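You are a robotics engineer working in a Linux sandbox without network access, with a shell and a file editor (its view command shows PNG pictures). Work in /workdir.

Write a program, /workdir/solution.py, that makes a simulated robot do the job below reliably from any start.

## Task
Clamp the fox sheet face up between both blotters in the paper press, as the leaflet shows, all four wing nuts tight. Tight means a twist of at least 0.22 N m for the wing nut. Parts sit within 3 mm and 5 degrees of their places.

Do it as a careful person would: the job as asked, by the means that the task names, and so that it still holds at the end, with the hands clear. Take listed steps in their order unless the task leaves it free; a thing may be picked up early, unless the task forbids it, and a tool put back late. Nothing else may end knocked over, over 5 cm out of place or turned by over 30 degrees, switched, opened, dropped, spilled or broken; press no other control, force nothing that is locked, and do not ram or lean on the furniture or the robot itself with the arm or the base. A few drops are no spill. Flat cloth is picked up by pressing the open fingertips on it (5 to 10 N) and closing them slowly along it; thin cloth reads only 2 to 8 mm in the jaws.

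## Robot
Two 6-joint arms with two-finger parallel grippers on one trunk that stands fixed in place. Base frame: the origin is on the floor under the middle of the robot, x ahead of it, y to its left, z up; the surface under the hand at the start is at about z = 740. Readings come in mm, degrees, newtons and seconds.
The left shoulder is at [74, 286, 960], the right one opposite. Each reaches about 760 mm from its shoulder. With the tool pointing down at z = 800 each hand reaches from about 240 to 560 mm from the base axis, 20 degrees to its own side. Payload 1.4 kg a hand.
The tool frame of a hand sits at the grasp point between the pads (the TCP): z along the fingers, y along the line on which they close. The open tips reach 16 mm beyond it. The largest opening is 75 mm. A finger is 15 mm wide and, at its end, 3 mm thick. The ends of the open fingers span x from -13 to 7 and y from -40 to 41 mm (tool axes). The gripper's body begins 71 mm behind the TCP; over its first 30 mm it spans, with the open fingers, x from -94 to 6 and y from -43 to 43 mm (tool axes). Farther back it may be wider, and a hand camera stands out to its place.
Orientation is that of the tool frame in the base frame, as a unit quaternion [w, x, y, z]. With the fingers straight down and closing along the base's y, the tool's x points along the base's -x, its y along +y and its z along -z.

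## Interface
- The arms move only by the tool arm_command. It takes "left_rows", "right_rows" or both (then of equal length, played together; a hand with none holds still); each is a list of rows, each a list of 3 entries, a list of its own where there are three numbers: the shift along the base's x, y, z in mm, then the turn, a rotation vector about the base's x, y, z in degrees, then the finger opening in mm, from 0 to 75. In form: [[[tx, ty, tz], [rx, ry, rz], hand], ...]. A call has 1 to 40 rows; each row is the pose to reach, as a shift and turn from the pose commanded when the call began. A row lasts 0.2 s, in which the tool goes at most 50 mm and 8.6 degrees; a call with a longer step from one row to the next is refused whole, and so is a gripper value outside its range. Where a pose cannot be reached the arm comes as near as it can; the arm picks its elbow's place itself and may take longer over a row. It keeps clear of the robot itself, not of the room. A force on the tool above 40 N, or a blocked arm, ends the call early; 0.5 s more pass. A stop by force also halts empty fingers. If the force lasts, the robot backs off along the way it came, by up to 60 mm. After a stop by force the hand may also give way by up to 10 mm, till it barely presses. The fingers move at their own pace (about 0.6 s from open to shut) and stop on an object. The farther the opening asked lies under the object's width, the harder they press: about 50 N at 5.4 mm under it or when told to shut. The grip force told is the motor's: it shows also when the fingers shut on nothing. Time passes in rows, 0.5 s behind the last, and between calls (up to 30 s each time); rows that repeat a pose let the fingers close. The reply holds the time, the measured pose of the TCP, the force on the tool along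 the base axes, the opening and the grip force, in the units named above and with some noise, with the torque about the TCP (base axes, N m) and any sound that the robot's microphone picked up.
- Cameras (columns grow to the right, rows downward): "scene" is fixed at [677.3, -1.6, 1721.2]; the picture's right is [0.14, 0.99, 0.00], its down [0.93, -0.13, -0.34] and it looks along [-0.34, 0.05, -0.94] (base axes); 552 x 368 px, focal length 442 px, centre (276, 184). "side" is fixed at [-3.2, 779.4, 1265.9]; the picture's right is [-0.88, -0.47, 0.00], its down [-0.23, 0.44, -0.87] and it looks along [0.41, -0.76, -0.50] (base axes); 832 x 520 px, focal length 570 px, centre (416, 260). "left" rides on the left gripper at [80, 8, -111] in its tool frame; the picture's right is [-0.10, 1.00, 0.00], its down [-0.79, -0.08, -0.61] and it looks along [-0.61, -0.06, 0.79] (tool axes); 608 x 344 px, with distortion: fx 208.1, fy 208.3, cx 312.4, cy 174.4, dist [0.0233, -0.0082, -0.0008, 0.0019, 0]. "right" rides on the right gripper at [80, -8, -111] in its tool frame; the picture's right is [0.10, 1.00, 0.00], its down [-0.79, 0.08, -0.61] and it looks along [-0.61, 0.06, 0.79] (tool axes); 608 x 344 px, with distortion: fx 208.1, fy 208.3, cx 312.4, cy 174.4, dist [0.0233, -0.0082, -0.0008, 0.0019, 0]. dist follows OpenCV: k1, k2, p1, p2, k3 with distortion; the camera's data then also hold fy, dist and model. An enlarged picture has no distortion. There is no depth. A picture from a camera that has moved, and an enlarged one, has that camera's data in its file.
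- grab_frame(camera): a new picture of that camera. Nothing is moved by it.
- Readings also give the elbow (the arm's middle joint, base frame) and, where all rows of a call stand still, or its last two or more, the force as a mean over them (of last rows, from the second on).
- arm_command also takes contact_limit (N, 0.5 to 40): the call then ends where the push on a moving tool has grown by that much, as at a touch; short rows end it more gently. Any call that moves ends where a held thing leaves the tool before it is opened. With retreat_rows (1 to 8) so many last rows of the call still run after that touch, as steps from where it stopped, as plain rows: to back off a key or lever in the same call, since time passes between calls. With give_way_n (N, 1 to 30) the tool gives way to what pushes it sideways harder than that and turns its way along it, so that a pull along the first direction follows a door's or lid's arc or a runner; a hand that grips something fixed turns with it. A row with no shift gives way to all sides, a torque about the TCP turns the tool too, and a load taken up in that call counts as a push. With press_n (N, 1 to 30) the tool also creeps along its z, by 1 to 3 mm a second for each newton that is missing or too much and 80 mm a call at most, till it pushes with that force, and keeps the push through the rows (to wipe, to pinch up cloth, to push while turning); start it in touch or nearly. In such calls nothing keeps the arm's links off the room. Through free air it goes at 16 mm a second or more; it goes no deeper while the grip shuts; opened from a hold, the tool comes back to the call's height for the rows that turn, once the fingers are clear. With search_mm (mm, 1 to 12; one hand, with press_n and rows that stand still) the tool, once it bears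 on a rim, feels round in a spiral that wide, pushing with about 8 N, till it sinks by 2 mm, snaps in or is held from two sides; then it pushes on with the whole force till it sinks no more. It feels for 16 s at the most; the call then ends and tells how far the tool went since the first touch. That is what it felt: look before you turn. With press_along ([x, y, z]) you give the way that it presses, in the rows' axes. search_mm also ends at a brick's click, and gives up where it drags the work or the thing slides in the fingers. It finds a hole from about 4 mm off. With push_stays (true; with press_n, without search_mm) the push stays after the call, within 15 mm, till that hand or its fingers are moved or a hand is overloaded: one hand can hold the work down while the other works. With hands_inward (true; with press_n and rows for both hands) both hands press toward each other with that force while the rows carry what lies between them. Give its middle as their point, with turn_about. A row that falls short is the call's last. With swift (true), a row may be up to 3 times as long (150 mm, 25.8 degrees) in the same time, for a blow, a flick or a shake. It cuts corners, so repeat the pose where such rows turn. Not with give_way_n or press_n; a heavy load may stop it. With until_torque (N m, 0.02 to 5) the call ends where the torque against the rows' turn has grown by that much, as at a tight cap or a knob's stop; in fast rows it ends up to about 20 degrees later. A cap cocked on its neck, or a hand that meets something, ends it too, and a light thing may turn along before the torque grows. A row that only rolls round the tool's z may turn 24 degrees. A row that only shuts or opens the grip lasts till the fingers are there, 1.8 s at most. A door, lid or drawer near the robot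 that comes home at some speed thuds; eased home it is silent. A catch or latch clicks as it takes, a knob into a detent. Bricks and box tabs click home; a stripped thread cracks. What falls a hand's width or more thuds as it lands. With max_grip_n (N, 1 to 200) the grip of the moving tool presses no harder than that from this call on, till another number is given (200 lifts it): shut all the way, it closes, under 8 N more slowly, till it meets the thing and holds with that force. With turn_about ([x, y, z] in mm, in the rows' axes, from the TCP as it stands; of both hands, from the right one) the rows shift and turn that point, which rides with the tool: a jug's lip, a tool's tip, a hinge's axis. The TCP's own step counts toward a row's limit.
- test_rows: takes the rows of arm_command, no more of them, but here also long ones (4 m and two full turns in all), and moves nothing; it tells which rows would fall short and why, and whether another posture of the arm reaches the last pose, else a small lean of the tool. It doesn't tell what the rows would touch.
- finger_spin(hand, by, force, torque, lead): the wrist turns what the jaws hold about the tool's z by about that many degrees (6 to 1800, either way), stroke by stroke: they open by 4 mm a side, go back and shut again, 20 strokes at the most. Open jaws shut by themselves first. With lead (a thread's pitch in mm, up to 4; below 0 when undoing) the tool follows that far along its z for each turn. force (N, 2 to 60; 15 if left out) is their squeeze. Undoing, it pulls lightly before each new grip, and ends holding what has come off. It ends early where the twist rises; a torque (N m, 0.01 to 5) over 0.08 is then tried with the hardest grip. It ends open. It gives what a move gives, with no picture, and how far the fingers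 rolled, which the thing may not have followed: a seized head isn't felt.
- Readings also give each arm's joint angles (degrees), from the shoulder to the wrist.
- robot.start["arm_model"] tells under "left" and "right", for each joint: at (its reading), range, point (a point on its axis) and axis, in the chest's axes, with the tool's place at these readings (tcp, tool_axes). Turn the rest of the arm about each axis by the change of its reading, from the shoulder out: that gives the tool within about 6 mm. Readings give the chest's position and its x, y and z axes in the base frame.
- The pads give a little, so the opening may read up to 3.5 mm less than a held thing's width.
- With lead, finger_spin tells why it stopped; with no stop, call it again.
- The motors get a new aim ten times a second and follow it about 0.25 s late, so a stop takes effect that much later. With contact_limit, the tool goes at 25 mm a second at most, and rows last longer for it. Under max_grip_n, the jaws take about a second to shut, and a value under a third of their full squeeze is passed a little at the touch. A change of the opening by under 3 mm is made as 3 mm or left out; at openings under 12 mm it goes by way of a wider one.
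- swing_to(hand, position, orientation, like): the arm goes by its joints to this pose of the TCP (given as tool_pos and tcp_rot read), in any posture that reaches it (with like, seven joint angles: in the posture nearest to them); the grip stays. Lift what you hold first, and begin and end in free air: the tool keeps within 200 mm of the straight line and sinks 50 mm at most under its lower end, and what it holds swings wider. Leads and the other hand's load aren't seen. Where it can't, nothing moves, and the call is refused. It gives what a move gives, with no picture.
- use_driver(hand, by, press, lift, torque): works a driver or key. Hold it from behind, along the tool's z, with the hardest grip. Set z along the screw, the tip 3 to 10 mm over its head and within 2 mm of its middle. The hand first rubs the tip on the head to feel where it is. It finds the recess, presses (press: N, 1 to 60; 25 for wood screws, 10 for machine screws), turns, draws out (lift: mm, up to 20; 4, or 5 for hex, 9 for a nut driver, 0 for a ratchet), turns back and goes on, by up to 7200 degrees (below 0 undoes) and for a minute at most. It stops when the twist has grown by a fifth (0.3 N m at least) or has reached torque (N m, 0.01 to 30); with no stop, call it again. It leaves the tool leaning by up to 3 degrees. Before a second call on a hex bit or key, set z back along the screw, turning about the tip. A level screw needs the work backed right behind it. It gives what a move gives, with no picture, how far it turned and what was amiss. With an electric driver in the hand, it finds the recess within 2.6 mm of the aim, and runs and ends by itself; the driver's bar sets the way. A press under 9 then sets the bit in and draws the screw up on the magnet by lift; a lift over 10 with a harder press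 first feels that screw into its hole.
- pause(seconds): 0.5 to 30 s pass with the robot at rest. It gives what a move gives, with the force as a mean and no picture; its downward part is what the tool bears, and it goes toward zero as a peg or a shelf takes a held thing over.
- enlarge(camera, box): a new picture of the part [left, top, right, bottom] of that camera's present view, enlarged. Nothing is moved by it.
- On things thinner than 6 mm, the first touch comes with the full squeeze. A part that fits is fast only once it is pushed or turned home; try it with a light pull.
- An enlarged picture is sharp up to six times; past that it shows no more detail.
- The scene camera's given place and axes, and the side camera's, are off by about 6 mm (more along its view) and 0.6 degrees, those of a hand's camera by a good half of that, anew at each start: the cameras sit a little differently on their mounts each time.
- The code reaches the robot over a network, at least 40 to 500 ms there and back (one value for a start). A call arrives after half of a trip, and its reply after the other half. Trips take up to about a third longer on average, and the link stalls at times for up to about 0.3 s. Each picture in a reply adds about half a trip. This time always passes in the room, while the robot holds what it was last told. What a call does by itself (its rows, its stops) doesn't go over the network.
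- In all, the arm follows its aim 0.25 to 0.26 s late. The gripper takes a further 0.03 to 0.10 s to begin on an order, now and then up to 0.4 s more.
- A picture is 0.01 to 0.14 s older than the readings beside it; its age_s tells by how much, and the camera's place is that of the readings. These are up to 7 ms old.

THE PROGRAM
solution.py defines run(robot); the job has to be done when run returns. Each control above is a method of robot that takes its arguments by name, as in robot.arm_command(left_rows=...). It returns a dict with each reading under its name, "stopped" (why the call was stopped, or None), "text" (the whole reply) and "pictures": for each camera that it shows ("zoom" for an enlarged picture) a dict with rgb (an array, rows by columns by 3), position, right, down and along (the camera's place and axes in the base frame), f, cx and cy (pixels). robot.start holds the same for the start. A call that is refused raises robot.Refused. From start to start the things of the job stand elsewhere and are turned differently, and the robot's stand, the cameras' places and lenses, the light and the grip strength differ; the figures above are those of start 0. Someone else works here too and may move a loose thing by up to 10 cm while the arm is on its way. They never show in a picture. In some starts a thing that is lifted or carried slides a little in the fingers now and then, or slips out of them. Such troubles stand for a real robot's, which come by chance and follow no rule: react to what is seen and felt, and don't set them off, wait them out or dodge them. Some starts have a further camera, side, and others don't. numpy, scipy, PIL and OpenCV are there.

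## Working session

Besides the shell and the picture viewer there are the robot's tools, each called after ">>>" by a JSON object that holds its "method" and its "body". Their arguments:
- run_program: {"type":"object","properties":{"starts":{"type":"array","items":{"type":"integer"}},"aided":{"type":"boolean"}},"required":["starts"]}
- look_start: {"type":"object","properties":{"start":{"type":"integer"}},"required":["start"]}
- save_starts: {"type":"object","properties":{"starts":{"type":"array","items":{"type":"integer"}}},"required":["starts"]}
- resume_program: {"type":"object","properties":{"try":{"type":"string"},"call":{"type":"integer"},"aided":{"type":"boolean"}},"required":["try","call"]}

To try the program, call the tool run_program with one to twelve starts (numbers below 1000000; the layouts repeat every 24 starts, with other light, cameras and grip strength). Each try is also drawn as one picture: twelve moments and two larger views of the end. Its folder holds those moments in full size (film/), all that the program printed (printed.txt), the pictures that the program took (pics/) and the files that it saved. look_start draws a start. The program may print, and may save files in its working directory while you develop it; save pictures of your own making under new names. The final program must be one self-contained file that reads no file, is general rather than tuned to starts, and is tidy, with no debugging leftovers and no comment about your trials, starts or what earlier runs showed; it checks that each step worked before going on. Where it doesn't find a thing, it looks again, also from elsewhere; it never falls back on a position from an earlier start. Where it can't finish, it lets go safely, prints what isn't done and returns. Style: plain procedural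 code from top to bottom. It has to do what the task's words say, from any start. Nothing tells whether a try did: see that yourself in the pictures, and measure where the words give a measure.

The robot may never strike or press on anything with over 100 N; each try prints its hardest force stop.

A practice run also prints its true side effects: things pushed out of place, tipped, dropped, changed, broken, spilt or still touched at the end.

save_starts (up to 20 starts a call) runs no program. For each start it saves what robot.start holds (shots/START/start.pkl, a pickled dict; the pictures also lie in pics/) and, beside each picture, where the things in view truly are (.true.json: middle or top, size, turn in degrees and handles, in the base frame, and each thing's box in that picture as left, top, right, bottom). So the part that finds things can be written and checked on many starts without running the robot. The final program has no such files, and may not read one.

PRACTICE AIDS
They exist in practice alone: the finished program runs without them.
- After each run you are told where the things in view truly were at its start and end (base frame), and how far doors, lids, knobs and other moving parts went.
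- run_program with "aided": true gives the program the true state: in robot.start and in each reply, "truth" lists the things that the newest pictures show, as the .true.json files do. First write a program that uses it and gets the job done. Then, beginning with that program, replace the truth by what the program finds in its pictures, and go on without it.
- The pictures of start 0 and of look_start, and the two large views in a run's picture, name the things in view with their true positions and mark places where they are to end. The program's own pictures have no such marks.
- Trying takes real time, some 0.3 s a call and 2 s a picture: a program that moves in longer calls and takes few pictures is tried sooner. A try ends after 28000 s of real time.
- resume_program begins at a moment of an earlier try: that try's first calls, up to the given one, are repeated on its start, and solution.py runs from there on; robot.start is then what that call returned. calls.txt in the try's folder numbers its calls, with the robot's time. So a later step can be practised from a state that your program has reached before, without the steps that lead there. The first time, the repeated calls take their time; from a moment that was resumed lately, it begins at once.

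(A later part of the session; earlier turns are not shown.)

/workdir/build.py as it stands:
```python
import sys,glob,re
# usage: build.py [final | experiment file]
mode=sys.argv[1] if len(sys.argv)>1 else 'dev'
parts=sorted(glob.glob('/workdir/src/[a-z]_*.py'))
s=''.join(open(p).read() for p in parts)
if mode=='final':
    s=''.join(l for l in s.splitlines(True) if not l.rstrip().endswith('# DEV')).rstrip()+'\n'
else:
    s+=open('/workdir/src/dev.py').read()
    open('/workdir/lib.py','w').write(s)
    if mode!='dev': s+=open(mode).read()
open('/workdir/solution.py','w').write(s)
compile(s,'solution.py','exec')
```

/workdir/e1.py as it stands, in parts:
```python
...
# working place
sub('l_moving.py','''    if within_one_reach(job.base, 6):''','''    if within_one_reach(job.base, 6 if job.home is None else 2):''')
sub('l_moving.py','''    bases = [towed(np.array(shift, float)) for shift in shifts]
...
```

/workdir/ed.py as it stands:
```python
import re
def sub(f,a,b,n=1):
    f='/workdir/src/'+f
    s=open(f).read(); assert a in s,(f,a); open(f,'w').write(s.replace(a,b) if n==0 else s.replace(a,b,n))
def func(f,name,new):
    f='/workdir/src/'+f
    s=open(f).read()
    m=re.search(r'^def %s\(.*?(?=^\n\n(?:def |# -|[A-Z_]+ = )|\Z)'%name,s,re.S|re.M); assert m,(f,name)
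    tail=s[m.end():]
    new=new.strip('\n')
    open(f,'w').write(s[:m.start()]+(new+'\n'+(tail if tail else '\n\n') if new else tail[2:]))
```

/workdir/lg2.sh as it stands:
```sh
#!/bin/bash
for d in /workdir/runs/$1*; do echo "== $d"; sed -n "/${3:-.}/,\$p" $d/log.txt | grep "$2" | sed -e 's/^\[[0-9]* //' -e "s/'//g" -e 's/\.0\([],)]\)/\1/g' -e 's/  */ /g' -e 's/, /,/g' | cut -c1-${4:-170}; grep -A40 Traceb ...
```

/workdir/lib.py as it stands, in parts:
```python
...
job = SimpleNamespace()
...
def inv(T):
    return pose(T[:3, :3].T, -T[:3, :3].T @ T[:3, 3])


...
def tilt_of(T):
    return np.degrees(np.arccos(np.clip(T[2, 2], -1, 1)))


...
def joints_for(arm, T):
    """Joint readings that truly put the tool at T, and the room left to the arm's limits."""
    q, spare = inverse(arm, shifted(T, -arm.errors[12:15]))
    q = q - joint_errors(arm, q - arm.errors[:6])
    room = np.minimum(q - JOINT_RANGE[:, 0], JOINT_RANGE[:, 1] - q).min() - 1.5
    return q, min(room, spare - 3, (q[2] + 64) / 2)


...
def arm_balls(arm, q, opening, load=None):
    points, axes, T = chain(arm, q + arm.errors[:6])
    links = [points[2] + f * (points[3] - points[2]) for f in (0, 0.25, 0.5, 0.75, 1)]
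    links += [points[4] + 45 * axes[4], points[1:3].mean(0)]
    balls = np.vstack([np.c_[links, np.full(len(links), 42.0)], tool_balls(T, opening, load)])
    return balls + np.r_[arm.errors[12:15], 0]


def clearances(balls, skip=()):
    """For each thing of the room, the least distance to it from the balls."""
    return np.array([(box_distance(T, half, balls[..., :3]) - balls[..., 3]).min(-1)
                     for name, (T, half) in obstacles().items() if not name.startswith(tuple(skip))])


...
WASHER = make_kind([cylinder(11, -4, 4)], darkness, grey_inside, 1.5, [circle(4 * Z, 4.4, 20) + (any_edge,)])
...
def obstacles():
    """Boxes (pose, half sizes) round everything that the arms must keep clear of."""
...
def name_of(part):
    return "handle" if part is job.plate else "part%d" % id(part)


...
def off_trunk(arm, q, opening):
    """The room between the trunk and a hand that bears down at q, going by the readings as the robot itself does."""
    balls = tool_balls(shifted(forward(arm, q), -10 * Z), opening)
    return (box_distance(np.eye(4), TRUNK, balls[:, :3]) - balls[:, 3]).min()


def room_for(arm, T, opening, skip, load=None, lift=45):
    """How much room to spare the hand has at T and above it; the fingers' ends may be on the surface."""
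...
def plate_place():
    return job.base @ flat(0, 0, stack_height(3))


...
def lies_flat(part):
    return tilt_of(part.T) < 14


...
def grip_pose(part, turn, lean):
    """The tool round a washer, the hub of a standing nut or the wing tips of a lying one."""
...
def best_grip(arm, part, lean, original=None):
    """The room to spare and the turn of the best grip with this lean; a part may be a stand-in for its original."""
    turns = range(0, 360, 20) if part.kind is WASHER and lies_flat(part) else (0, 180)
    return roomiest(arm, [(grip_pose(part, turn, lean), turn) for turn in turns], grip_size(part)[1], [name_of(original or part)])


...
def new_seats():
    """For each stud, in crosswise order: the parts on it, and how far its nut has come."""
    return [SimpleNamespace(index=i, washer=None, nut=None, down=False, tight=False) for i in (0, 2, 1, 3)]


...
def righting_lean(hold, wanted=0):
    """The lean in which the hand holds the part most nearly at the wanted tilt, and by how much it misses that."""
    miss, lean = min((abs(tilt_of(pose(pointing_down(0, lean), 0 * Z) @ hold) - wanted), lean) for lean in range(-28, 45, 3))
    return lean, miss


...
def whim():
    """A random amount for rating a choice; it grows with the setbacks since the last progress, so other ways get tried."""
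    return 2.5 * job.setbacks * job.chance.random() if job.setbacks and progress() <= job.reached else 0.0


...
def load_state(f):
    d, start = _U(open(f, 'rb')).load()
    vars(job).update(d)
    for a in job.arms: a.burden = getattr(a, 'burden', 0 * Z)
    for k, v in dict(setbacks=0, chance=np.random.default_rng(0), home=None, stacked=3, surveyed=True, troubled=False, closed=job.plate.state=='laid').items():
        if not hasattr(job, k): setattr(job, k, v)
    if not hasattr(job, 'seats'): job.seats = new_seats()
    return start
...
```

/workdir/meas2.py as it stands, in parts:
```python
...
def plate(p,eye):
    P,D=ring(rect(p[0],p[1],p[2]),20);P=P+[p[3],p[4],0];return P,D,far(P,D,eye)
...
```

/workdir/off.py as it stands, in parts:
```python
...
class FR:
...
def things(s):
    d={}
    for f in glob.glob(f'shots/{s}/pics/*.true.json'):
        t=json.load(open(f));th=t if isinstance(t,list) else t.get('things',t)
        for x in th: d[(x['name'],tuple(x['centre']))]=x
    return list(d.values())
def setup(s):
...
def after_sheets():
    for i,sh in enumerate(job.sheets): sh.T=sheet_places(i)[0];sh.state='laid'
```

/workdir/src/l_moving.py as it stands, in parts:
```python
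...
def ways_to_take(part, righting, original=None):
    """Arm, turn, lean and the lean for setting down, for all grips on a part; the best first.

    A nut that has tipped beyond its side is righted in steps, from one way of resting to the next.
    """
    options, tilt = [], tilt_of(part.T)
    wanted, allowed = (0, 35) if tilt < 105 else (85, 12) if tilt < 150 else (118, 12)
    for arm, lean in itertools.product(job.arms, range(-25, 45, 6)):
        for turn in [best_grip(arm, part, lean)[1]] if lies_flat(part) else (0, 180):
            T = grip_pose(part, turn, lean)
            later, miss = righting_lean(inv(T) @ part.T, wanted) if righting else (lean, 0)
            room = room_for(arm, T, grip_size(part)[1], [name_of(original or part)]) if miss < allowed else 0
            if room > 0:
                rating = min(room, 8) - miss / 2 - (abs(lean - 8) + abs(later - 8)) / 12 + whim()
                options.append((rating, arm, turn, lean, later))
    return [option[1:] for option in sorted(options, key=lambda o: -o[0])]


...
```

```bash
cd /workdir && ./lg2.sh 046_start59 'TROUBLE\|WASHER\|MOVE\|reach' | head -20; ls runs | grep -E 'start(11|35|59)$'; for d in $(ls runs | grep -E 'start(11|35)$'); do ./lg2.sh $d 'TROUBLE\|WASHER\|MOVE\|reach\|TOW' | head -20; done; python3 - <<'E'
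from off import *
for s in (11,35):
    for t in things(s):
        if 'washer' in t['name']: print(s,t['centre'],t.get('tilt'))
E
```

```text
== /workdir/runs/046_start59
#371] WASHER left [331.48 150.24 752.27] 0 11 2 -52.20
#422] WASHER left [488.72 170.66 752.18] 340 11 1 -37.67
#455] MOVE right [265.08 48.37 749.45] 41.79 180 5 -28 [ 379.92 -290.55 768.41]
#472] MOVE left [264.63 106.31 749.52] 37.56 180 5 -28 [388.29 295.98 767.49]
#479] >> arm_command left hand out of reach,approached as far as the arm can: row 6 (row 6: the arm would meet the robots body; short by 3.0 mm and 0.0 degrees)
#512] WASHER left [384.75 297.47 752.7 ] 0 11 0 -18.03
#626] TROUBLE put_washers Trouble(a washer or a nut does not go on its stud)
#655] WASHER left [380.19 294.97 752.35] 300 11 0 -78.19
#768] TROUBLE put_washers Trouble(a washer or a nut does not go on its stud)
#799] WASHER left [379.45 294.06 752.35] 60 0 3 64.43
#956] MOVE right [ 383.82 -284.15 752.01] 0.15 0 11 11 [379.27 -44.83 765.86]
#973] WASHER left [382.2 -43.69 751.79] 280 11 0 -17.61
#1076] TROUBLE put_washers Trouble(a washer or a nut does not go on its stud)
#1106] WASHER left [378.13 293.45 752.29] 320 22 0 -37.61
#1260] MOVE right [ 316.63 -159.23 748.01] 0.82 180 11 11 [379.26 -44.68 765.95]
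#1362] MOVE right [ 316.3 -221. 748.11] 0.82 0 11 11 [379.15 -44.76 765.95]
#1492] TROUBLE put_nuts Trouble(a washer or a nut does not go on its stud)
#1522] TROUBLE put_nuts Trouble(a part is not where it was seen)
#1650] MOVE right [ 320.2 -291.62 755.6 ] 89.01 180 41 -28 [383.64 -48. 770.99]
010_start11
019_start11
041_start11
045_start11
046_start59
== /workdir/runs/010_start11
== /workdir/runs/019_start11
== /workdir/runs/041_start11
#186] WASHER left [333.64 137.49 752.03] 0 11 2 -52.77
#209] TROUBLE put_washers Trouble(a washer does not go on its stud)
#242] WASHER left [490.99 158.78 752.14] 340 11 2 -52.55
#269] TROUBLE put_washers Trouble(a washer does not go on its stud)
#303] WASHER left [441.66 302.12 752.28] 0 11 2 -52.86
#328] TROUBLE put_washers Trouble(a washer does not go on its stud)
#361] WASHER left [440.64 302.14 752.26] 0 11 2 -52.54
#388] WASHER left [377.94 301.81 752.21] 0 11 1 -38.73
#414] MOVE left [267.31 35.59 749.33] 34.57 180 17 -19 [387.38 304.55 768.18]
#417] >> arm_command left hand out of reach,approached as far as the arm can: row 2 (row 2: the arm would meet the robots body; short by 5.0 mm and 2.0 degrees)
#425] >> arm_command left hand out of reach,approached as far as the arm can: row 1 (row 1: the arm would meet the robots body; short by 4.0 mm and 0.0 degrees)
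#426] >> arm_command left hand out of reach,approached as far as the arm can: row 1 (row 1: the arm would meet the robots body; short by 3.0 mm and 0.0 degrees)
#426] TROUBLE put_washers Trouble(the fingers did not get down beside the part)
#447] MOVE left [267.16 35.63 749.4 ] 35.39 180 23 -13 [386.51 304.54 768.54]
#457] TROUBLE put_washers Trouble(a part is not where it was seen)
#478] MOVE left [267.12 35.63 749.4 ] 35.78 180 17 -19 [387.29 304.55 767.92]
#491] TROUBLE put_washers Trouble(the fingers did not get down beside the part)
#512] MOVE left [267.12 35.63 749.4 ] 35.71 180 17 -19 [387.3 304.55 767.94]
#526] TROUBLE put_washers Trouble(the fingers did not get down beside the part)
== /workdir/runs/045_start11
11 [340.0, 150.0, 752.0] 0
11 [274.0, 48.0, 750.0] 42
11 [497.0, 171.0, 752.0] 0
11 [273.0, 106.0, 750.0] 38
35 [340.0, 150.0, 752.0] 0
35 [274.0, 48.0, 750.0] 42
35 [497.0, 171.0, 752.0] 0
35 [273.0, 106.0, 750.0] 38sed: can't read /workdir/runs/045_start11/log.txt: No such file or directory
```

```bash
cd /workdir && ls runs/046_start59/*.pkl | head -20; cat > t30.py <<'E'
from off import *
import sys
st=load_state(sys.argv[1])
r=FR();r.start=st;job.robot=r
for a in job.arms:
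    a.adrift=False
for w in job.washers:
    print('washer',w.T[:3,3],tilt_of(w.T))
    if tilt_of(w.T)<14: continue
    for arm in job.arms:
        for lean in range(-25,45,6):
            for turn in (0,180):
                T=grip_pose(w,turn,lean)
                q,room=joints_for(arm,T)
                later,miss=righting_lean(inv(T)@w.T,0)
                r1=room_for(arm,T,36,[name_of(w)])
                if room>1: print('  ',arm.name,lean,turn,'room %.1f trunk %.1f room_for %.1f'%(room,off_trunk(arm,q,36),r1),'miss %.0f'%miss)
E
python3 t30.py runs/046_start59/state_plate.pkl | head -90
```

```text
runs/046_start59/moves.pkl
runs/046_start59/state_cal.pkl
runs/046_start59/state_down1.pkl
runs/046_start59/state_down2.pkl
runs/046_start59/state_down3.pkl
runs/046_start59/state_down4.pkl
runs/046_start59/state_laid0.pkl
runs/046_start59/state_laid1.pkl
runs/046_start59/state_laid2.pkl
runs/046_start59/state_plate.pkl
runs/046_start59/state_sheets.pkl
runs/046_start59/state_tight.pkl
runs/046_start59/state_trouble1076.pkl
runs/046_start59/state_trouble1492.pkl
runs/046_start59/state_trouble1522.pkl
runs/046_start59/state_trouble1763.pkl
runs/046_start59/state_trouble1871.pkl
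runs/046_start59/state_trouble2110.pkl
runs/046_start59/state_trouble2324.pkl
runs/046_start59/state_trouble626.pkl
washer [265.08  48.37 749.45] 41.79034405363244
   left -25 0 room 3.3 trunk -48.4 room_for -51.0 miss 0
   left -25 180 room 27.6 trunk 59.6 room_for -21.4 miss 39
   left -19 0 room 1.0 trunk -40.9 room_for -41.9 miss 0
   left -19 180 room 33.3 trunk 45.1 room_for -11.9 miss 33
   left -13 180 room 36.3 trunk 30.6 room_for -8.9 miss 27
   left -7 180 room 39.2 trunk 16.2 room_for -8.9 miss 21
   left -1 180 room 41.9 trunk 2.7 room_for -0.4 miss 15
   left 5 180 room 44.5 trunk -7.1 room_for -7.1 miss 9
   left 11 180 room 46.9 trunk -17.2 room_for -17.2 miss 3
   left 17 180 room 49.1 trunk -28.6 room_for -28.6 miss 0
   left 23 180 room 45.1 trunk -41.2 room_for -41.2 miss 0
   left 29 180 room 41.4 trunk -54.8 room_for -54.8 miss 0
   left 35 180 room 37.9 trunk -69.2 room_for -69.2 miss 0
   left 41 180 room 34.9 trunk -79.1 room_for -79.1 miss 0
   right -25 0 room 4.1 trunk -28.8 room_for -48.7 miss 0
   right -25 180 room 2.3 trunk 89.8 room_for -3.7 miss 39
   right -19 0 room 2.5 trunk -21.8 room_for -40.7 miss 0
   right -19 180 room 11.2 trunk 73.6 room_for -12.3 miss 33
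   right -13 180 room 18.9 trunk 57.0 room_for -7.4 miss 27
   right -7 180 room 23.8 trunk 40.1 room_for -4.0 miss 21
   right -1 180 room 27.1 trunk 22.9 room_for 4.1 miss 15
   right 5 180 room 30.1 trunk 6.8 room_for 6.2 miss 9
   right 11 180 room 32.8 trunk -7.5 room_for -7.5 miss 3
   right 17 180 room 35.2 trunk -20.8 room_for -20.8 miss 0
   right 23 180 room 37.4 trunk -35.3 room_for -35.3 miss 0
   right 29 180 room 39.4 trunk -50.8 room_for -50.8 miss 0
   right 35 180 room 41.2 trunk -58.4 room_for -58.9 miss 0
   right 41 180 room 42.7 trunk -63.6 room_for -74.6 miss 0
washer [264.63 106.31 749.52] 37.56027649694854
   left -25 180 room 31.9 trunk 59.4 room_for -21.1 miss 35
   left -19 180 room 38.6 trunk 44.9 room_for -12.2 miss 29
   left -13 180 room 41.9 trunk 30.3 room_for -10.9 miss 23
   left -7 180 room 44.7 trunk 15.9 room_for -10.0 miss 17
   left -1 180 room 47.5 trunk 2.4 room_for -1.0 miss 11
   left 5 180 room 47.2 trunk -7.4 room_for -7.4 miss 5
   left 11 180 room 42.1 trunk -17.6 room_for -17.6 miss 1
   left 17 180 room 37.3 trunk -29.0 room_for -29.0 miss 1
   left 23 180 room 32.8 trunk -41.6 room_for -41.6 miss 1
   left 29 180 room 28.6 trunk -55.2 room_for -55.2 miss 1
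   left 35 180 room 24.8 trunk -69.7 room_for -69.7 miss 1
   left 41 180 room 21.3 trunk -79.4 room_for -79.4 miss 1
   right -25 0 room 6.8 trunk -29.6 room_for -47.1 miss 1
   right -19 0 room 5.4 trunk -22.6 room_for -40.8 miss 1
   right -13 0 room 3.8 trunk -14.3 room_for -34.5 miss 1
   right -13 180 room 5.8 trunk 56.1 room_for -1.4 miss 23
   right -7 0 room 2.1 trunk -4.9 room_for -27.1 miss 1
   right -7 180 room 12.2 trunk 39.6 room_for -3.3 miss 17
   right -1 180 room 16.6 trunk 22.9 room_for 5.1 miss 11
   right 5 180 room 20.3 trunk 7.2 room_for 7.2 miss 5
   right 11 180 room 23.4 trunk -6.4 room_for -6.4 miss 1
   right 17 180 room 26.1 trunk -19.6 room_for -19.6 miss 1
   right 23 180 room 28.5 trunk -34.0 room_for -34.0 miss 1
   right 29 180 room 30.6 trunk -49.5 room_for -49.5 miss 1
   right 35 180 room 32.4 trunk -59.1 room_for -59.1 miss 1
   right 41 180 room 34.0 trunk -64.2 room_for -73.1 miss 1
washer [331.48 150.24 752.27] 0.24664230968373654
washer [488.72 170.66 752.18] 0.8161022691695475
```

```bash
cd /workdir && cat > t31.py <<'E'
from off import *
import sys
setup(int(sys.argv[1]));after_sheets();job.seats=new_seats()
job.plate.T=plate_place();job.plate.state='laid'
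print(job.board[:3,3])
for w in job.washers:
    print('washer',w.T[:3,3],tilt_of(w.T),w.T[:3,2])
    if tilt_of(w.T)<14: continue
    for arm in job.arms:
        for lean in range(-7,18,6):
            for turn in (180,):
                T=grip_pose(w,turn,lean)
                q,room=joints_for(arm,T)
                later,miss=righting_lean(inv(T)@w.T,0)
                r1=room_for(arm,T,36,[name_of(w)])
                if room>1: print('  ',arm.name,lean,turn,'room %.1f trunk %.1f room_for %.1f'%(room,off_trunk(arm,q,36),r1),'miss %.0f'%miss, [(n[:6],round(c)) for n,c in zip(obstacles(),clearances(arm_balls(arm,q,36))) if c<8])
E
python3 t31.py 11 | cut -c1-200; python3 - <<'E'
from off import *
load_state('runs/046_start59/state_plate.pkl');print(job.board, job.arms[1].errors)
E
```

```text
[438.   0. 748.]
washer [340. 150. 752.] 0.0 [0. 0. 1.]
washer [274.  48. 750.] 42.0 [-0.67  0.    0.74]
   left -7 180 room 39.1 trunk 23.9 room_for -8.5 miss 21 [('board', 3), ('stud1', -4), ('part14', 6)]
   left -1 180 room 41.9 trunk 9.6 room_for -0.1 miss 15 [('board', 2), ('stud1', 5), ('part14', 6)]
   left 5 180 room 44.5 trunk -1.6 room_for -1.6 miss 9 [('board', 2), ('part14', 6)]
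   left 11 180 room 46.9 trunk -12.0 room_for -12.0 miss 3 [('trunk', -2), ('board', 3), ('part14', 6)]
   left 17 180 room 49.1 trunk -23.7 room_for -23.7 miss 0 [('trunk', -14), ('board', 4), ('part14', 6)]
   right -7 180 room 27.0 trunk 23.9 room_for -8.5 miss 21 [('board', 3), ('stud1', -4), ('part14', 6)]
   right -1 180 room 30.0 trunk 9.6 room_for -0.1 miss 15 [('board', 2), ('stud1', 5), ('part14', 6)]
   right 5 180 room 32.7 trunk -1.6 room_for -1.6 miss 9 [('board', 2), ('part14', 6)]
   right 11 180 room 35.1 trunk -12.0 room_for -12.0 miss 3 [('trunk', -2), ('board', 3), ('part14', 6)]
   right 17 180 room 37.3 trunk -23.7 room_for -23.7 miss 0 [('trunk', -14), ('board', 4), ('part14', 6)]
washer [497. 171. 752.] 0.0 [0. 0. 1.]
washer [273. 106. 750.] 38.00000000000001 [-0.62  0.    0.79]
   left -7 180 room 44.5 trunk 23.4 room_for -9.3 miss 17 [('board', 3), ('stud1', -4), ('part14', 6)]
   left -1 180 room 47.4 trunk 9.3 room_for -0.4 miss 11 [('board', 3), ('stud1', 5), ('part14', 6)]
   left 5 180 room 47.4 trunk -1.6 room_for -1.6 miss 5 [('board', 3), ('part14', 6)]
   left 11 180 room 42.3 trunk -12.0 room_for -12.0 miss 1 [('trunk', -2), ('board', 3), ('part14', 6)]
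   left 17 180 room 37.4 trunk -23.7 room_for -23.7 miss 1 [('trunk', -14), ('board', 4), ('part14', 6)]
   right -7 180 room 16.1 trunk 23.4 room_for -9.3 miss 17 [('board', 3), ('stud1', -4), ('part14', 6)]
   right -1 180 room 19.9 trunk 9.3 room_for -0.4 miss 11 [('board', 3), ('stud1', 5), ('part14', 6)]
   right 5 180 room 23.0 trunk -1.6 room_for -1.6 miss 5 [('board', 3), ('part14', 6)]
   right 11 180 room 25.8 trunk -12.0 room_for -12.0 miss 1 [('trunk', -2), ('board', 3), ('part14', 6)]
   right 17 180 room 28.2 trunk -23.7 room_for -23.7 miss 1 [('trunk', -14), ('board', 4), ('part14', 6)]
[[  1.     0.     0.   430.55]
 [ -0.     1.     0.     0.9 ]
 [ -0.    -0.     1.   748.  ]
 [  0.     0.     0.     1.  ]] [ -0.76  -0.77   2.1   -7.44  -0.7   -1.76   0.     0.12   0.08   0.41   0.68   0.   -31.62   4.9    8.93  -6.95   3.04   4.39  -0.22   0.16   0.42]
```

```bash
cd /workdir && python3 - <<'E'
from ed import *
sub('l_moving.py','''        for turn in [best_grip(arm, part, lean)[1]] if lies_flat(part) else (0, 180):
            T = grip_pose(part, turn, lean)
''','''        for turn, askew in itertools.product([best_grip(arm, part, lean)[1]] if lies_flat(part) else (0, 180), skews):
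            T = grip_pose(part, turn + askew, lean)
''')
sub('l_moving.py','''rating = min(room, 8) - miss / 2 - (abs(lean - 8) + abs(later - 8)) / 12 + whim()
                options.append((rating, arm, turn, lean, later))''','''rating = min(room, 8) - miss / 2 - (abs(lean - 8) + abs(later - 8)) / 12 - abs(askew) / 2 + whim()
                options.append((rating, arm, turn + askew, lean, later))''')
sub('l_moving.py','''    for arm, lean in itertools.product(job.arms, range(-25, 45, 6)):
        for turn, askew''','''    skews = (0, 10, -10, 20, -20) if part.kind is WASHER and not lies_flat(part) else (0,)
    for arm, lean in itertools.product(job.arms, range(-25, 45, 6)):
        for turn, askew''')
E
python3 build.py; cat >> t9.py <<'E'
E
python3 - <<'E'
s=open('/workdir/t9.py').read()
s=s.replace("    ev=[]\n","    ev=[]\n    for a in job.arms: a.errors[12]=float(os.environ.get('DX',0))\n",1)
open('/workdir/t9.py','w').write(s)
E
for dx in 0 12 25 -25; do echo DX $dx; DX=$dx timeout 250 python3 t9.py 11 13 2>&1 | cut -c1-220; done
```

```text
DX 0
11 Lw>2 Lw>1 Lw-1~t16 Lw22>0 Rw17~t12 Rw22>3 TOW(-85,118,-10) Rn>2 Rn>3 Rn5~t0 Ln>0 Rn-13~t33 Ln>1 back left 26s
13 Lw>2 Lw0>1 Lw22>0 TOW(-57,67,-5) Lw-25~t1 Lw>3 Rn>2 Rn41~t21 Ln>0 Ln41~t21 Ln>1 Rn5~t0 Ln>3 back left 8s
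DX 12
11 Lw>2 Lw>1 Lw-1~t16 Lw22>0 Rw-1~t12 Rw22>3 TOW(-82,106,-9) Rn>2 Rn>3 Ln>0 Rn-13~t33 Ln>1 back left 27s
13 Lw>0 Rw>2 Lw>1 TOW(-54,55,-3) Lw-25~t1 Lw>3 Rn>2 Rn41~t21 Ln>0 Ln41~t21 Ln>1 Rn5~t0 Ln>3 back left 8s
DX 25
11 Lw>2 Lw>1 Lw-1~t16 Lw22>0 Rw-1~t12 Rw22>3 TOW(-80,94,-7) Rn>2 Ln>0 Rn5~t0 Ln>1 Rn-13~t33 Ln>3 back left 25s
13 Lw>0 Rw>2 Lw>1 TOW(-51,43,-1) Lw-25~t1 Lw>3 Rn>2 Rn41~t21 Ln>0 Ln41~t21 Ln>1 Rn5~t0 Ln>3 back left 7s
DX -25
11 Lw>2 Lw>1 Lw5~t9 Rw5~t5 TOW(-105,134,-10) Lw>0 Rw22>3 Rn>2 Rn5~t0 Ln>0 Rn5~t0 Ln>1 Rn-13~t33 Ln>3 back left 16s
13 Lw>2 Lw0>1 Lw22>0 TOW(-82,72,-2) Lw-25~t1 Lw>3 Rn>2 Rn41~t21 Ln>0 Ln41~t21 Ln>1 Rn5~t0 Ln>3 back left 9s
```

>>> {"method": "run_program", "body": {"starts": [56,58,59,61,63,67,68,50,51,53,69,55], "aided": true}}

```text
start 56: the program ran to its end; ended at 1571 s after 1159 calls; force stops 0; side effects: none; picture: runs/047_start56/film.png
truly, at the start (base frame, mm): press base middle [558.0, 200.0, 776.0], turned -90.0 degrees; blotter middle [583.0, -58.0, 815.0], turned 90.0 degrees; fox sheet middle [583.0, -11.0, 805.0], turned -90.0 degrees; blotter middle [583.0, -108.0, 815.0], turned 90.0 degrees; press plate middle [573.0, 455.0, 767.0], turned -90.0 degrees; spacer washer middle [413.0, 586.0, 752.0], turned -165.0 degrees; spacer washer middle [395.0, 281.0, 752.0], turned 165.0 degrees; spacer washer middle [489.0, 329.0, 752.0], turned 115.0 degrees; spacer washer middle [382.0, 441.0, 752.0], turned 9.0 degrees; wing nut middle [405.0, 55.0, 756.0], turned 138.0 degrees; wing nut middle [412.0, -34.0, 756.0], turned 92.0 degrees; wing nut middle [426.0, -84.0, 758.0], turned -170.0 degrees; wing nut middle [426.0, -146.0, 758.0], turned -155.0 degrees; folded shirt middle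 [503.0, -544.0, 771.0], turned -89.0 degrees; folded shirt middle [513.0, -540.0, 750.0], turned -91.0 degrees
truly, at the end (base frame, mm): press base middle [454.0, 289.0, 775.0], turned -91.0 degrees; blotter middle [453.0, 288.0, 770.0], turned -91.0 degrees; fox sheet middle [453.0, 289.0, 771.0], turned -92.0 degrees; blotter middle [453.0, 290.0, 773.0], turned -88.0 degrees; press plate middle [454.0, 290.0, 793.0], turned -91.0 degrees; spacer washer middle [552.0, 362.0, 791.0], turned 166.0 degrees; spacer washer middle [358.0, 367.0, 789.0], turned 75.0 degrees; spacer washer middle [354.0, 217.0, 789.0], turned 5.0 degrees; spacer washer middle [549.0, 213.0, 791.0], turned -31.0 degrees; wing nut middle [472.0, 392.0, 758.0], turned -11.0 degrees; wing nut middle [357.0, 366.0, 804.0], turned -157.0 degrees; wing nut middle [553.0, 362.0, 806.0], turned 109.0 degrees; wing nut middle [354.0, 216.0, 804.0], turned -67.0 degrees
Not done: putting on the nuts, tightening the nuts, sliding the press back to its place (a part is not where it was seen).

start 58: the program ran to its end; ended at 3306 s after 2766 calls; force stops 0; side effects: none; picture: runs/047_start58/film.png
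truly, at the start (base frame, mm): press base middle [558.0, 200.0, 776.0], turned -90.0 degrees; blotter middle [583.0, -58.0, 815.0], turned 90.0 degrees; fox sheet middle [583.0, -11.0, 805.0], turned -90.0 degrees; blotter middle [583.0, -108.0, 815.0], turned 90.0 degrees; press plate middle [507.0, 597.0, 767.0], turned -2.0 degrees; spacer washer middle [435.0, 426.0, 752.0], turned 26.0 degrees; spacer washer middle [407.0, 242.0, 752.0], turned 39.0 degrees; spacer washer middle [372.0, 381.0, 749.0], turned -172.0 degrees; spacer washer middle [372.0, 491.0, 749.0], turned 144.0 degrees; wing nut middle [425.0, 49.0, 756.0], turned -112.0 degrees; wing nut middle [426.0, -22.0, 758.0], turned 175.0 degrees; wing nut middle [426.0, -84.0, 758.0], turned -170.0 degrees; wing nut middle [426.0, -146.0, 758.0], turned -155.0 degrees; folded shirt middle [503.0, -544.0, 771.0], turned -89.0 degrees; folded shirt middle [513.0, -540.0, 750.0], turned -91.0 degrees; press drawing board middle [538.0, 200.0, 744.0], turned -90.0 degrees
truly, at the end (base frame, mm): press base middle [374.0, 308.0, 774.0], turned -78.0 degrees; blotter middle [380.0, 307.0, 770.0], turned -76.0 degrees; fox sheet middle [378.0, 308.0, 771.0], turned -78.0 degrees; blotter middle [378.0, 308.0, 772.0], turned -76.0 degrees; press plate middle [370.0, 308.0, 791.0], turned -78.0 degrees; spacer washer middle [261.0, 360.0, 771.0], turned 22.0 degrees; spacer washer middle [293.0, 214.0, 776.0], turned 33.0 degrees; spacer washer middle [450.0, 403.0, 801.0], turned -86.0 degrees; spacer washer middle [482.0, 257.0, 806.0], turned 159.0 degrees; wing nut middle [427.0, 156.0, 756.0], turned -111.0 degrees; wing nut middle [448.0, 403.0, 816.0], turned -65.0 degrees; wing nut middle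 [480.0, 256.0, 820.0], turned 43.0 degrees; wing nut middle [491.0, 174.0, 758.0], turned 146.0 degrees
Not done: putting on the nuts, tightening the nuts, sliding the press back to its place (the part is no longer in the hand as it was).

start 59: the program ran to its end; ended at 1024 s after 1099 calls; force stops 0; side effects: none; picture: runs/047_start59/film.png
truly, at the start (base frame, mm): press base middle [458.0, 0.0, 776.0], turned -90.0 degrees; blotter middle [483.0, -258.0, 815.0], turned 90.0 degrees; fox sheet middle [483.0, -211.0, 805.0], turned -90.0 degrees; blotter middle [483.0, -308.0, 815.0], turned 90.0 degrees; press plate middle [470.0, 355.0, 767.0], turned 163.0 degrees; spacer washer middle [340.0, 150.0, 752.0], turned 110.0 degrees; spacer washer middle [274.0, 48.0, 750.0], turned -38.0 degrees; spacer washer middle [497.0, 171.0, 752.0], turned 154.0 degrees; spacer washer middle [273.0, 106.0, 750.0], turned 154.0 degrees; wing nut middle [326.0, -160.0, 758.0], turned 160.0 degrees; wing nut middle [326.0, -222.0, 758.0], turned 175.0 degrees; wing nut middle [320.0, -295.0, 756.0], turned -64.0 degrees; wing nut middle [326.0, -346.0, 758.0], turned -155.0 degrees; press drawing board middle [438.0, 0.0, 744.0], turned -90.0 degrees; sheet holder middle [483.0, -260.0, 762.0], turned -90.0 degrees
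truly, at the end (base frame, mm): press base middle [458.0, 0.0, 776.0], turned -90.0 degrees; blotter middle [459.0, 1.0, 771.0], turned -89.0 degrees; fox sheet middle [442.0, 60.0, 772.0], turned -93.0 degrees; blotter middle [480.0, 13.0, 774.0], turned -99.0 degrees; press plate middle [470.0, 355.0, 767.0], turned 163.0 degrees; spacer washer middle [340.0, 150.0, 752.0], turned 110.0 degrees; spacer washer middle [273.0, 48.0, 749.0], turned -32.0 degrees; spacer washer middle [497.0, 171.0, 752.0], turned 154.0 degrees; spacer washer middle [272.0, 106.0, 749.0], turned 153.0 degrees; wing nut middle [326.0, -160.0, 758.0], turned 160.0 degrees; wing nut middle [326.0, -222.0, 758.0], turned 175.0 degrees; wing nut middle [321.0, -297.0, 756.0], turned -63.0 degrees; wing nut middle [326.0, -346.0, 758.0], turned -155.0 degrees
Not done: laying the sheets, laying the plate, finding the washers and nuts, putting on the washers, putting on the nuts, tightening the nuts, sliding the press back to its place (a sheet is not on the base).

start 61: the program ran to its end; ended at 1139 s after 1157 calls; force stops 0; side effects: none; picture: runs/047_start61/film.png
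truly, at the start (base frame, mm): press base middle [458.0, 100.0, 776.0], turned -90.0 degrees; blotter middle [483.0, -158.0, 815.0], turned 90.0 degrees; fox sheet middle [483.0, -111.0, 805.0], turned -90.0 degrees; blotter middle [483.0, -208.0, 815.0], turned 90.0 degrees; press plate middle [473.0, 355.0, 767.0], turned -90.0 degrees; spacer washer middle [306.0, 54.0, 752.0], turned -90.0 degrees; spacer washer middle [275.0, 499.0, 749.0], turned -2.0 degrees; spacer washer middle [285.0, 427.0, 752.0], turned -39.0 degrees; spacer washer middle [474.0, 229.0, 752.0], turned 137.0 degrees; wing nut middle [337.0, -82.0, 756.0], turned 178.0 degrees; wing nut middle [343.0, -129.0, 756.0], turned -36.0 degrees; wing nut middle [326.0, -184.0, 758.0], turned -170.0 degrees; wing nut middle [326.0, -246.0, 758.0], turned -155.0 degrees; press drawing board middle [438.0, 100.0, 744.0], turned -90.0 degrees; sheet holder middle [483.0, -160.0, 762.0], turned -90.0 degrees; leaflet middle [730.0, 183.0, 873.0], turned -92.0 degrees
truly, at the end (base frame, mm): press base middle [458.0, 100.0, 776.0], turned -90.0 degrees; blotter middle [458.0, 101.0, 771.0], turned -91.0 degrees; fox sheet middle [458.0, 100.0, 772.0], turned -91.0 degrees; blotter middle [463.0, 105.0, 774.0], turned -91.0 degrees; press plate middle [473.0, 355.0, 767.0], turned -90.0 degrees; spacer washer middle [306.0, 54.0, 752.0], turned -90.0 degrees; spacer washer middle [274.0, 498.0, 749.0], turned -5.0 degrees; spacer washer middle [285.0, 427.0, 752.0], turned -39.0 degrees; spacer washer middle [474.0, 229.0, 752.0], turned 137.0 degrees; wing nut middle [339.0, -82.0, 756.0], turned 178.0 degrees; wing nut middle [345.0, -130.0, 756.0], turned -35.0 degrees; wing nut middle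 [326.0, -184.0, 758.0], turned -170.0 degrees; wing nut middle [326.0, -246.0, 758.0], turned -155.0 degrees; folded shirt middle [403.0, -645.0, 771.0], turned -89.0 degrees; folded shirt middle [413.0, -641.0, 750.0], turned -91.0 degrees
Not done: laying the sheets, laying the plate, finding the washers and nuts, putting on the washers, putting on the nuts, tightening the nuts, sliding the press back to its place (a sheet is not on the base).

start 63: the program ran to its end; ended at 3190 s after 2587 calls; force stops 0; side effects: none; picture: runs/047_start63/film.png
truly, at the start (base frame, mm): press base middle [508.0, 50.0, 776.0], turned -90.0 degrees; blotter middle [533.0, -208.0, 815.0], turned 90.0 degrees; fox sheet middle [533.0, -161.0, 805.0], turned -90.0 degrees; blotter middle [533.0, -258.0, 815.0], turned 90.0 degrees; press plate middle [523.0, 305.0, 767.0], turned -90.0 degrees; spacer washer middle [415.0, 430.0, 752.0], turned 80.0 degrees; spacer washer middle [370.0, 173.0, 752.0], turned 65.0 degrees; spacer washer middle [335.0, 438.0, 752.0], turned 2.0 degrees; spacer washer middle [477.0, 173.0, 752.0], turned 155.0 degrees; wing nut middle [376.0, -110.0, 758.0], turned 160.0 degrees; wing nut middle [376.0, -172.0, 758.0], turned 175.0 degrees; wing nut middle [376.0, -234.0, 758.0], turned -170.0 degrees; wing nut middle [384.0, -306.0, 756.0], turned -57.0 degrees; sheet holder middle [533.0, -210.0, 762.0], turned -90.0 degrees; press drawing board middle [488.0, 50.0, 744.0], turned -90.0 degrees
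truly, at the end (base frame, mm): press base middle [512.0, 48.0, 775.0], turned -90.0 degrees; blotter middle [512.0, 47.0, 770.0], turned -92.0 degrees; fox sheet middle [514.0, 47.0, 771.0], turned -93.0 degrees; blotter middle [511.0, 47.0, 773.0], turned -92.0 degrees; press plate middle [512.0, 48.0, 793.0], turned -91.0 degrees; spacer washer middle [610.0, -27.0, 791.0], turned 44.0 degrees; spacer washer middle [415.0, 124.0, 788.0], turned -41.0 degrees; spacer washer middle [611.0, 123.0, 791.0], turned -26.0 degrees; spacer washer middle [414.0, -26.0, 789.0], turned 27.0 degrees; wing nut middle [610.0, 123.0, 805.0], turned -138.0 degrees; wing nut middle [414.0, 124.0, 803.0], turned -105.0 degrees; wing nut middle [414.0, -26.0, 803.0], turned -45.0 degrees; wing nut middle [609.0, -27.0, 805.0], turned -132.0 degrees
The press is loaded and its four nuts are tight.

start 67: the program ran to its end; ended at 859 s after 832 calls; force stops 0; side effects: none; picture: runs/047_start67/film.png
truly, at the start (base frame, mm): press base middle [458.0, 50.0, 776.0], turned -90.0 degrees; blotter middle [483.0, -208.0, 815.0], turned 90.0 degrees; fox sheet middle [483.0, -161.0, 805.0], turned -90.0 degrees; blotter middle [483.0, -258.0, 815.0], turned 90.0 degrees; press plate middle [519.0, 295.0, 767.0], turned 2.0 degrees; spacer washer middle [386.0, 428.0, 752.0], turned 63.0 degrees; spacer washer middle [303.0, 426.0, 752.0], turned 31.0 degrees; spacer washer middle [341.0, 184.0, 752.0], turned -142.0 degrees; spacer washer middle [275.0, 193.0, 750.0], turned 136.0 degrees; wing nut middle [326.0, -110.0, 758.0], turned 160.0 degrees; wing nut middle [326.0, -172.0, 758.0], turned 175.0 degrees; wing nut middle [326.0, -234.0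, 758.0], turned -170.0 degrees; wing nut middle [312.0, -315.0, 756.0], turned -179.0 degrees; sheet holder middle [483.0, -210.0, 762.0], turned -90.0 degrees; press drawing board middle [438.0, 50.0, 744.0], turned -90.0 degrees
truly, at the end (base frame, mm): press base middle [458.0, 50.0, 776.0], turned -90.0 degrees; blotter middle [458.0, 50.0, 771.0], turned -91.0 degrees; fox sheet middle [453.0, 57.0, 772.0], turned -86.0 degrees; blotter middle [466.0, 62.0, 774.0], turned -79.0 degrees; press plate middle [519.0, 295.0, 767.0], turned 2.0 degrees; spacer washer middle [386.0, 428.0, 752.0], turned 63.0 degrees; spacer washer middle [303.0, 426.0, 752.0], turned 31.0 degrees; spacer washer middle [341.0, 184.0, 752.0], turned -142.0 degrees; spacer washer middle [273.0, 193.0, 749.0], turned 142.0 degrees; wing nut middle [326.0, -110.0, 758.0], turned 160.0 degrees; wing nut middle [326.0, -172.0, 758.0], turned 175.0 degrees; wing nut middle [326.0, -234.0, 758.0], turned -170.0 degrees; wing nut middle [314.0, -315.0, 756.0], turned -179.0 degrees; folded shirt middle [403.0, -695.0, 771.0], turned -89.0 degrees; folded shirt middle [413.0, -691.0, 750.0], turned -91.0 degrees
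Not done: laying the sheets, laying the plate, finding the washers and nuts, putting on the washers, putting on the nuts, tightening the nuts, sliding the press back to its place (a sheet is not on the base).

start 68: the program ran to its end; ended at 1953 s after 1284 calls; force stops 0; side effects: none; picture: runs/047_start68/film.png
truly, at the start (base frame, mm): press base middle [466.0, 19.0, 776.0], turned -89.0 degrees; blotter middle [483.0, -208.0, 815.0], turned 90.0 degrees; fox sheet middle [483.0, -161.0, 805.0], turned -90.0 degrees; blotter middle [483.0, -258.0, 815.0], turned 90.0 degrees; press plate middle [481.0, 369.0, 767.0], turned -177.0 degrees; spacer washer middle [274.0, 245.0, 750.0], turned 97.0 degrees; spacer washer middle [493.0, 209.0, 752.0], turned 146.0 degrees; spacer washer middle [447.0, 212.0, 752.0], turned -120.0 degrees; spacer washer middle [326.0, 214.0, 752.0], turned 162.0 degrees; wing nut middle [326.0, -110.0, 758.0], turned 160.0 degrees; wing nut middle [326.0, -172.0, 758.0], turned 175.0 degrees; wing nut middle [309.0, -216.0, 756.0], turned -65.0 degrees; wing nut middle [327.0, -280.0, 756.0], turned -84.0 degrees; sheet holder middle [483.0, -210.0, 762.0], turned -90.0 degrees; press drawing board middle [438.0, 50.0, 744.0], turned -90.0 degrees
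truly, at the end (base frame, mm): press base middle [471.0, 22.0, 776.0], turned -90.0 degrees; blotter middle [471.0, 23.0, 771.0], turned -90.0 degrees; fox sheet middle [472.0, 23.0, 772.0], turned -90.0 degrees; blotter middle [472.0, 22.0, 774.0], turned -88.0 degrees; press plate middle [472.0, 21.0, 794.0], turned 90.0 degrees; spacer washer middle [570.0, -52.0, 791.0], turned 125.0 degrees; spacer washer middle [374.0, -54.0, 791.0], turned 103.0 degrees; spacer washer middle [372.0, 96.0, 791.0], turned -144.0 degrees; spacer washer middle [569.0, 97.0, 791.0], turned -179.0 degrees; wing nut middle [569.0, 98.0, 805.0], turned -119.0 degrees; wing nut middle [374.0, -53.0, 805.0], turned -57.0 degrees; wing nut middle [373.0, 97.0, 805.0], turned -119.0 degrees; wing nut middle [570.0, -52.0, 805.0], turned 133.0 degrees; folded shirt middle [403.0, -695.0, 771.0], turned -89.0 degrees; folded shirt middle [413.0, -691.0, 750.0], turned -91.0 degrees
The press is loaded and its four nuts are tight.

start 50: the program ran to its end; ended at 1034 s after 815 calls; force stops 0; side effects: none; picture: runs/047_start50/film.png
truly, at the start (base frame, mm): press base middle [508.0, 200.0, 776.0], turned -90.0 degrees; blotter middle [533.0, -58.0, 815.0], turned 90.0 degrees; fox sheet middle [533.0, -11.0, 805.0], turned -90.0 degrees; blotter middle [533.0, -108.0, 815.0], turned 90.0 degrees; press plate middle [539.0, 542.0, 767.0], turned 0.0 degrees; spacer washer middle [341.0, 211.0, 752.0], turned 87.0 degrees; spacer washer middle [355.0, 321.0, 752.0], turned -81.0 degrees; spacer washer middle [375.0, 427.0, 752.0], turned 71.0 degrees; spacer washer middle [332.0, 544.0, 752.0], turned -70.0 degrees; wing nut middle [377.0, 20.0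, 756.0], turned 148.0 degrees; wing nut middle [376.0, -22.0, 758.0], turned 175.0 degrees; wing nut middle [369.0, -100.0, 756.0], turned 14.0 degrees; wing nut middle [376.0, -146.0, 758.0], turned -155.0 degrees; press drawing board middle [488.0, 200.0, 744.0], turned -90.0 degrees; sheet holder middle [533.0, -60.0, 762.0], turned -90.0 degrees
truly, at the end (base frame, mm): press base middle [508.0, 200.0, 776.0], turned -90.0 degrees; blotter middle [509.0, 201.0, 771.0], turned -90.0 degrees; fox sheet middle [508.0, 202.0, 772.0], turned -91.0 degrees; blotter middle [495.0, 221.0, 774.0], turned -81.0 degrees; press plate middle [539.0, 542.0, 767.0], turned 0.0 degrees; spacer washer middle [341.0, 211.0, 752.0], turned 87.0 degrees; spacer washer middle [355.0, 321.0, 752.0], turned -81.0 degrees; spacer washer middle [375.0, 427.0, 752.0], turned 71.0 degrees; spacer washer middle [332.0, 544.0, 752.0], turned -70.0 degrees; wing nut middle [379.0, 19.0, 756.0], turned 148.0 degrees; wing nut middle [376.0, -22.0, 758.0], turned 175.0 degrees; wing nut middle [372.0, -99.0, 756.0], turned 14.0 degrees; wing nut middle [376.0, -146.0, 758.0], turned -155.0 degrees; folded shirt middle [453.0, -545.0, 771.0], turned -89.0 degrees
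Not done: laying the sheets, laying the plate, finding the washers and nuts, putting on the washers, putting on the nuts, tightening the nuts, sliding the press back to its place (the press base was not found).

start 51: the program ran to its end; ended at 2708 s after 2147 calls; force stops 0; side effects: none; picture: runs/047_start51/film.png
truly, at the start (base frame, mm): press base middle [558.0, 150.0, 776.0], turned -90.0 degrees; blotter middle [583.0, -108.0, 815.0], turned 90.0 degrees; fox sheet middle [583.0, -61.0, 805.0], turned -90.0 degrees; blotter middle [583.0, -158.0, 815.0], turned 90.0 degrees; press plate middle [597.0, 409.0, 767.0], turned -86.0 degrees; spacer washer middle [384.0, 523.0, 752.0], turned -89.0 degrees; spacer washer middle [381.0, 188.0, 752.0], turned 137.0 degrees; spacer washer middle [374.0, 273.0, 750.0], turned 17.0 degrees; spacer washer middle [536.0, 539.0, 752.0], turned 101.0 degrees; wing nut middle [426.0, -10.0, 758.0], turned 160.0 degrees; wing nut middle [438.0, -86.0, 756.0], turned 70.0 degrees; wing nut middle [441.0, -143.0, 756.0], turned -55.0 degrees; wing nut middle [426.0, -196.0, 758.0], turned -155.0 degrees; press drawing board middle [538.0, 150.0, 744.0], turned -90.0 degrees; folded shirt middle [503.0, -595.0, 771.0], turned -89.0 degrees; folded shirt middle [513.0, -591.0, 750.0], turned -91.0 degrees
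truly, at the end (base frame, mm): press base middle [436.0, 260.0, 775.0], turned -92.0 degrees; blotter middle [436.0, 258.0, 770.0], turned -93.0 degrees; fox sheet middle [437.0, 258.0, 771.0], turned -92.0 degrees; blotter middle [435.0, 257.0, 773.0], turned -92.0 degrees; press plate middle [435.0, 259.0, 793.0], turned -92.0 degrees; spacer washer middle [340.0, 338.0, 788.0], turned -144.0 degrees; spacer washer middle [335.0, 187.0, 788.0], turned 125.0 degrees; spacer washer middle [536.0, 331.0, 791.0], turned -8.0 degrees; spacer washer middle [531.0, 182.0, 791.0], turned 47.0 degrees; wing nut middle [536.0, 331.0, 806.0], turned 76.0 degrees; wing nut middle [470.0, 367.0, 758.0], turned 1.0 degrees; wing nut middle [531.0, 181.0, 806.0], turned -169.0 degrees; wing nut middle [335.0, 188.0, 805.0], turned 123.0 degrees
Not done: putting on the nuts, tightening the nuts, sliding the press back to its place (no hand can move a loose part to a better place).

start 53: the program ran to its end; ended at 1345 s after 1233 calls; force stops 0; side effects: none; picture: runs/047_start53/film.png
truly, at the start (base frame, mm): press base middle [560.0, 167.0, 776.0], turned -91.0 degrees; blotter middle [583.0, -58.0, 815.0], turned 90.0 degrees; fox sheet middle [583.0, -11.0, 805.0], turned -90.0 degrees; blotter middle [583.0, -108.0, 815.0], turned 90.0 degrees; press plate middle [584.0, 480.0, 767.0], turned -96.0 degrees; spacer washer middle [385.0, 338.0, 752.0], turned 45.0 degrees; spacer washer middle [393.0, 550.0, 752.0], turned -98.0 degrees; spacer washer middle [392.0, 230.0, 752.0], turned 52.0 degrees; spacer washer middle [422.0, 598.0, 750.0], turned 114.0 degrees; wing nut middle [426.0, 40.0, 758.0], turned 160.0 degrees; wing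 nut middle [426.0, -22.0, 758.0], turned 175.0 degrees; wing nut middle [426.0, -84.0, 758.0], turned -170.0 degrees; wing nut middle [426.0, -146.0, 758.0], turned -155.0 degrees; folded shirt middle [503.0, -544.0, 771.0], turned -89.0 degrees; press drawing board middle [538.0, 200.0, 744.0], turned -90.0 degrees; folded shirt middle [513.0, -540.0, 750.0], turned -91.0 degrees
truly, at the end (base frame, mm): press base middle [560.0, 167.0, 776.0], turned -91.0 degrees; blotter middle [561.0, 165.0, 771.0], turned -93.0 degrees; fox sheet middle [561.0, 166.0, 772.0], turned -91.0 degrees; blotter middle [555.0, 188.0, 774.0], turned -115.0 degrees; press plate middle [584.0, 480.0, 767.0], turned -96.0 degrees; spacer washer middle [385.0, 338.0, 752.0], turned 45.0 degrees; spacer washer middle [393.0, 550.0, 752.0], turned -98.0 degrees; spacer washer middle [392.0, 230.0, 752.0], turned 52.0 degrees; spacer washer middle [422.0, 603.0, 748.0], turned 115.0 degrees; wing nut middle [426.0, 40.0, 758.0], turned 160.0 degrees; wing nut middle [426.0, -22.0, 758.0], turned 175.0 degrees; wing nut middle [426.0, -84.0, 758.0], turned -170.0 degrees; wing nut middle [426.0, -146.0, 758.0], turned -155.0 degrees
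Not done: laying the sheets, laying the plate, finding the washers and nuts, putting on the washers, putting on the nuts, tightening the nuts, sliding the press back to its place (the press base was not found).

start 69: the program ran to its end; ended at 3263 s after 1683 calls; force stops 0; side effects: none; picture: runs/047_start69/film.png
truly, at the start (base frame, mm): press base middle [558.0, 50.0, 776.0], turned -90.0 degrees; blotter middle [583.0, -208.0, 815.0], turned 90.0 degrees; fox sheet middle [583.0, -161.0, 805.0], turned -90.0 degrees; blotter middle [583.0, -258.0, 815.0], turned 90.0 degrees; press plate middle [540.0, 258.0, 767.0], turned 92.0 degrees; spacer washer middle [469.0, 450.0, 750.0], turned -118.0 degrees; spacer washer middle [396.0, 437.0, 752.0], turned 159.0 degrees; spacer washer middle [397.0, 74.0, 752.0], turned 99.0 degrees; spacer washer middle [530.0, 449.0, 750.0], turned -57.0 degrees; wing nut middle [426.0, -110.0, 758.0], turned 160.0 degrees; wing nut middle [425.0, -189.0, 756.0], turned 91.0 degrees; wing nut middle [426.0, -234.0, 758.0], turned -170.0 degrees; wing nut middle [426.0, -296.0, 758.0], turned -155.0 degrees; sheet holder middle [583.0, -210.0, 762.0], turned -90.0 degrees; press drawing board middle [538.0, 50.0, 744.0], turned -90.0 degrees
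truly, at the end (base frame, mm): press base middle [555.0, 48.0, 776.0], turned -92.0 degrees; blotter middle [555.0, 48.0, 771.0], turned -93.0 degrees; fox sheet middle [556.0, 48.0, 772.0], turned -93.0 degrees; blotter middle [550.0, 50.0, 774.0], turned -91.0 degrees; press plate middle [555.0, 48.0, 794.0], turned 88.0 degrees; spacer washer middle [650.0, -30.0, 791.0], turned 134.0 degrees; spacer washer middle [461.0, 127.0, 791.0], turned 84.0 degrees; spacer washer middle [454.0, -22.0, 791.0], turned -2.0 degrees; spacer washer middle [657.0, 119.0, 791.0], turned -160.0 degrees; wing nut middle [656.0, 119.0, 805.0], turned -97.0 degrees; wing nut middle [649.0, -31.0, 805.0], turned -172.0 degrees; wing nut middle [460.0, 127.0, 805.0], turned -137.0 degrees; wing nut middle [453.0, -23.0, 805.0], turned -58.0 degrees
The press is loaded and its four nuts are tight.

start 55: the program ran to its end; ended at 582 s after 579 calls; force stops 0; side effects: none; picture: runs/047_start55/film.png
truly, at the start (base frame, mm): press base middle [508.0, 100.0, 776.0], turned -90.0 degrees; blotter middle [533.0, -158.0, 815.0], turned 90.0 degrees; fox sheet middle [533.0, -111.0, 805.0], turned -90.0 degrees; blotter middle [533.0, -208.0, 815.0], turned 90.0 degrees; press plate middle [523.0, 355.0, 767.0], turned -90.0 degrees; spacer washer middle [374.0, 312.0, 752.0], turned 1.0 degrees; spacer washer middle [324.0, 112.0, 750.0], turned 152.0 degrees; spacer washer middle [345.0, 413.0, 752.0], turned -150.0 degrees; spacer washer middle [440.0, 502.0, 749.0], turned 115.0 degrees; wing nut middle [376.0, -60.0, 758.0], turned 160.0 degrees; wing nut middle [376.0, -122.0, 758.0], turned 175.0 degrees; wing nut middle [365.0, -194.0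, 756.0], turned -120.0 degrees; wing nut middle [364.0, -241.0, 756.0], turned -21.0 degrees; sheet holder middle [533.0, -160.0, 762.0], turned -90.0 degrees; press drawing board middle [488.0, 100.0, 744.0], turned -90.0 degrees
truly, at the end (base frame, mm): press base middle [508.0, 100.0, 776.0], turned -90.0 degrees; blotter middle [502.0, 101.0, 771.0], turned -91.0 degrees; fox sheet middle [541.0, 117.0, 772.0], turned -99.0 degrees; blotter middle [533.0, -209.0, 815.0], turned 90.0 degrees; press plate middle [523.0, 355.0, 767.0], turned -90.0 degrees; spacer washer middle [374.0, 312.0, 752.0], turned 1.0 degrees; spacer washer middle [324.0, 112.0, 750.0], turned 151.0 degrees; spacer washer middle [345.0, 413.0, 752.0], turned -150.0 degrees; spacer washer middle [440.0, 502.0, 748.0], turned 115.0 degrees; wing nut middle [376.0, -60.0, 758.0], turned 160.0 degrees; wing nut middle [376.0, -122.0, 758.0], turned 175.0 degrees; wing nut middle [366.0, -192.0, 756.0], turned -120.0 degrees; wing nut middle [367.0, -241.0, 756.0], turned -21.0 degrees
Not done: laying the sheets, laying the plate, finding the washers and nuts, putting on the washers, putting on the nuts, tightening the nuts, sliding the press back to its place (the sheet is not in the hand as it was).
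```

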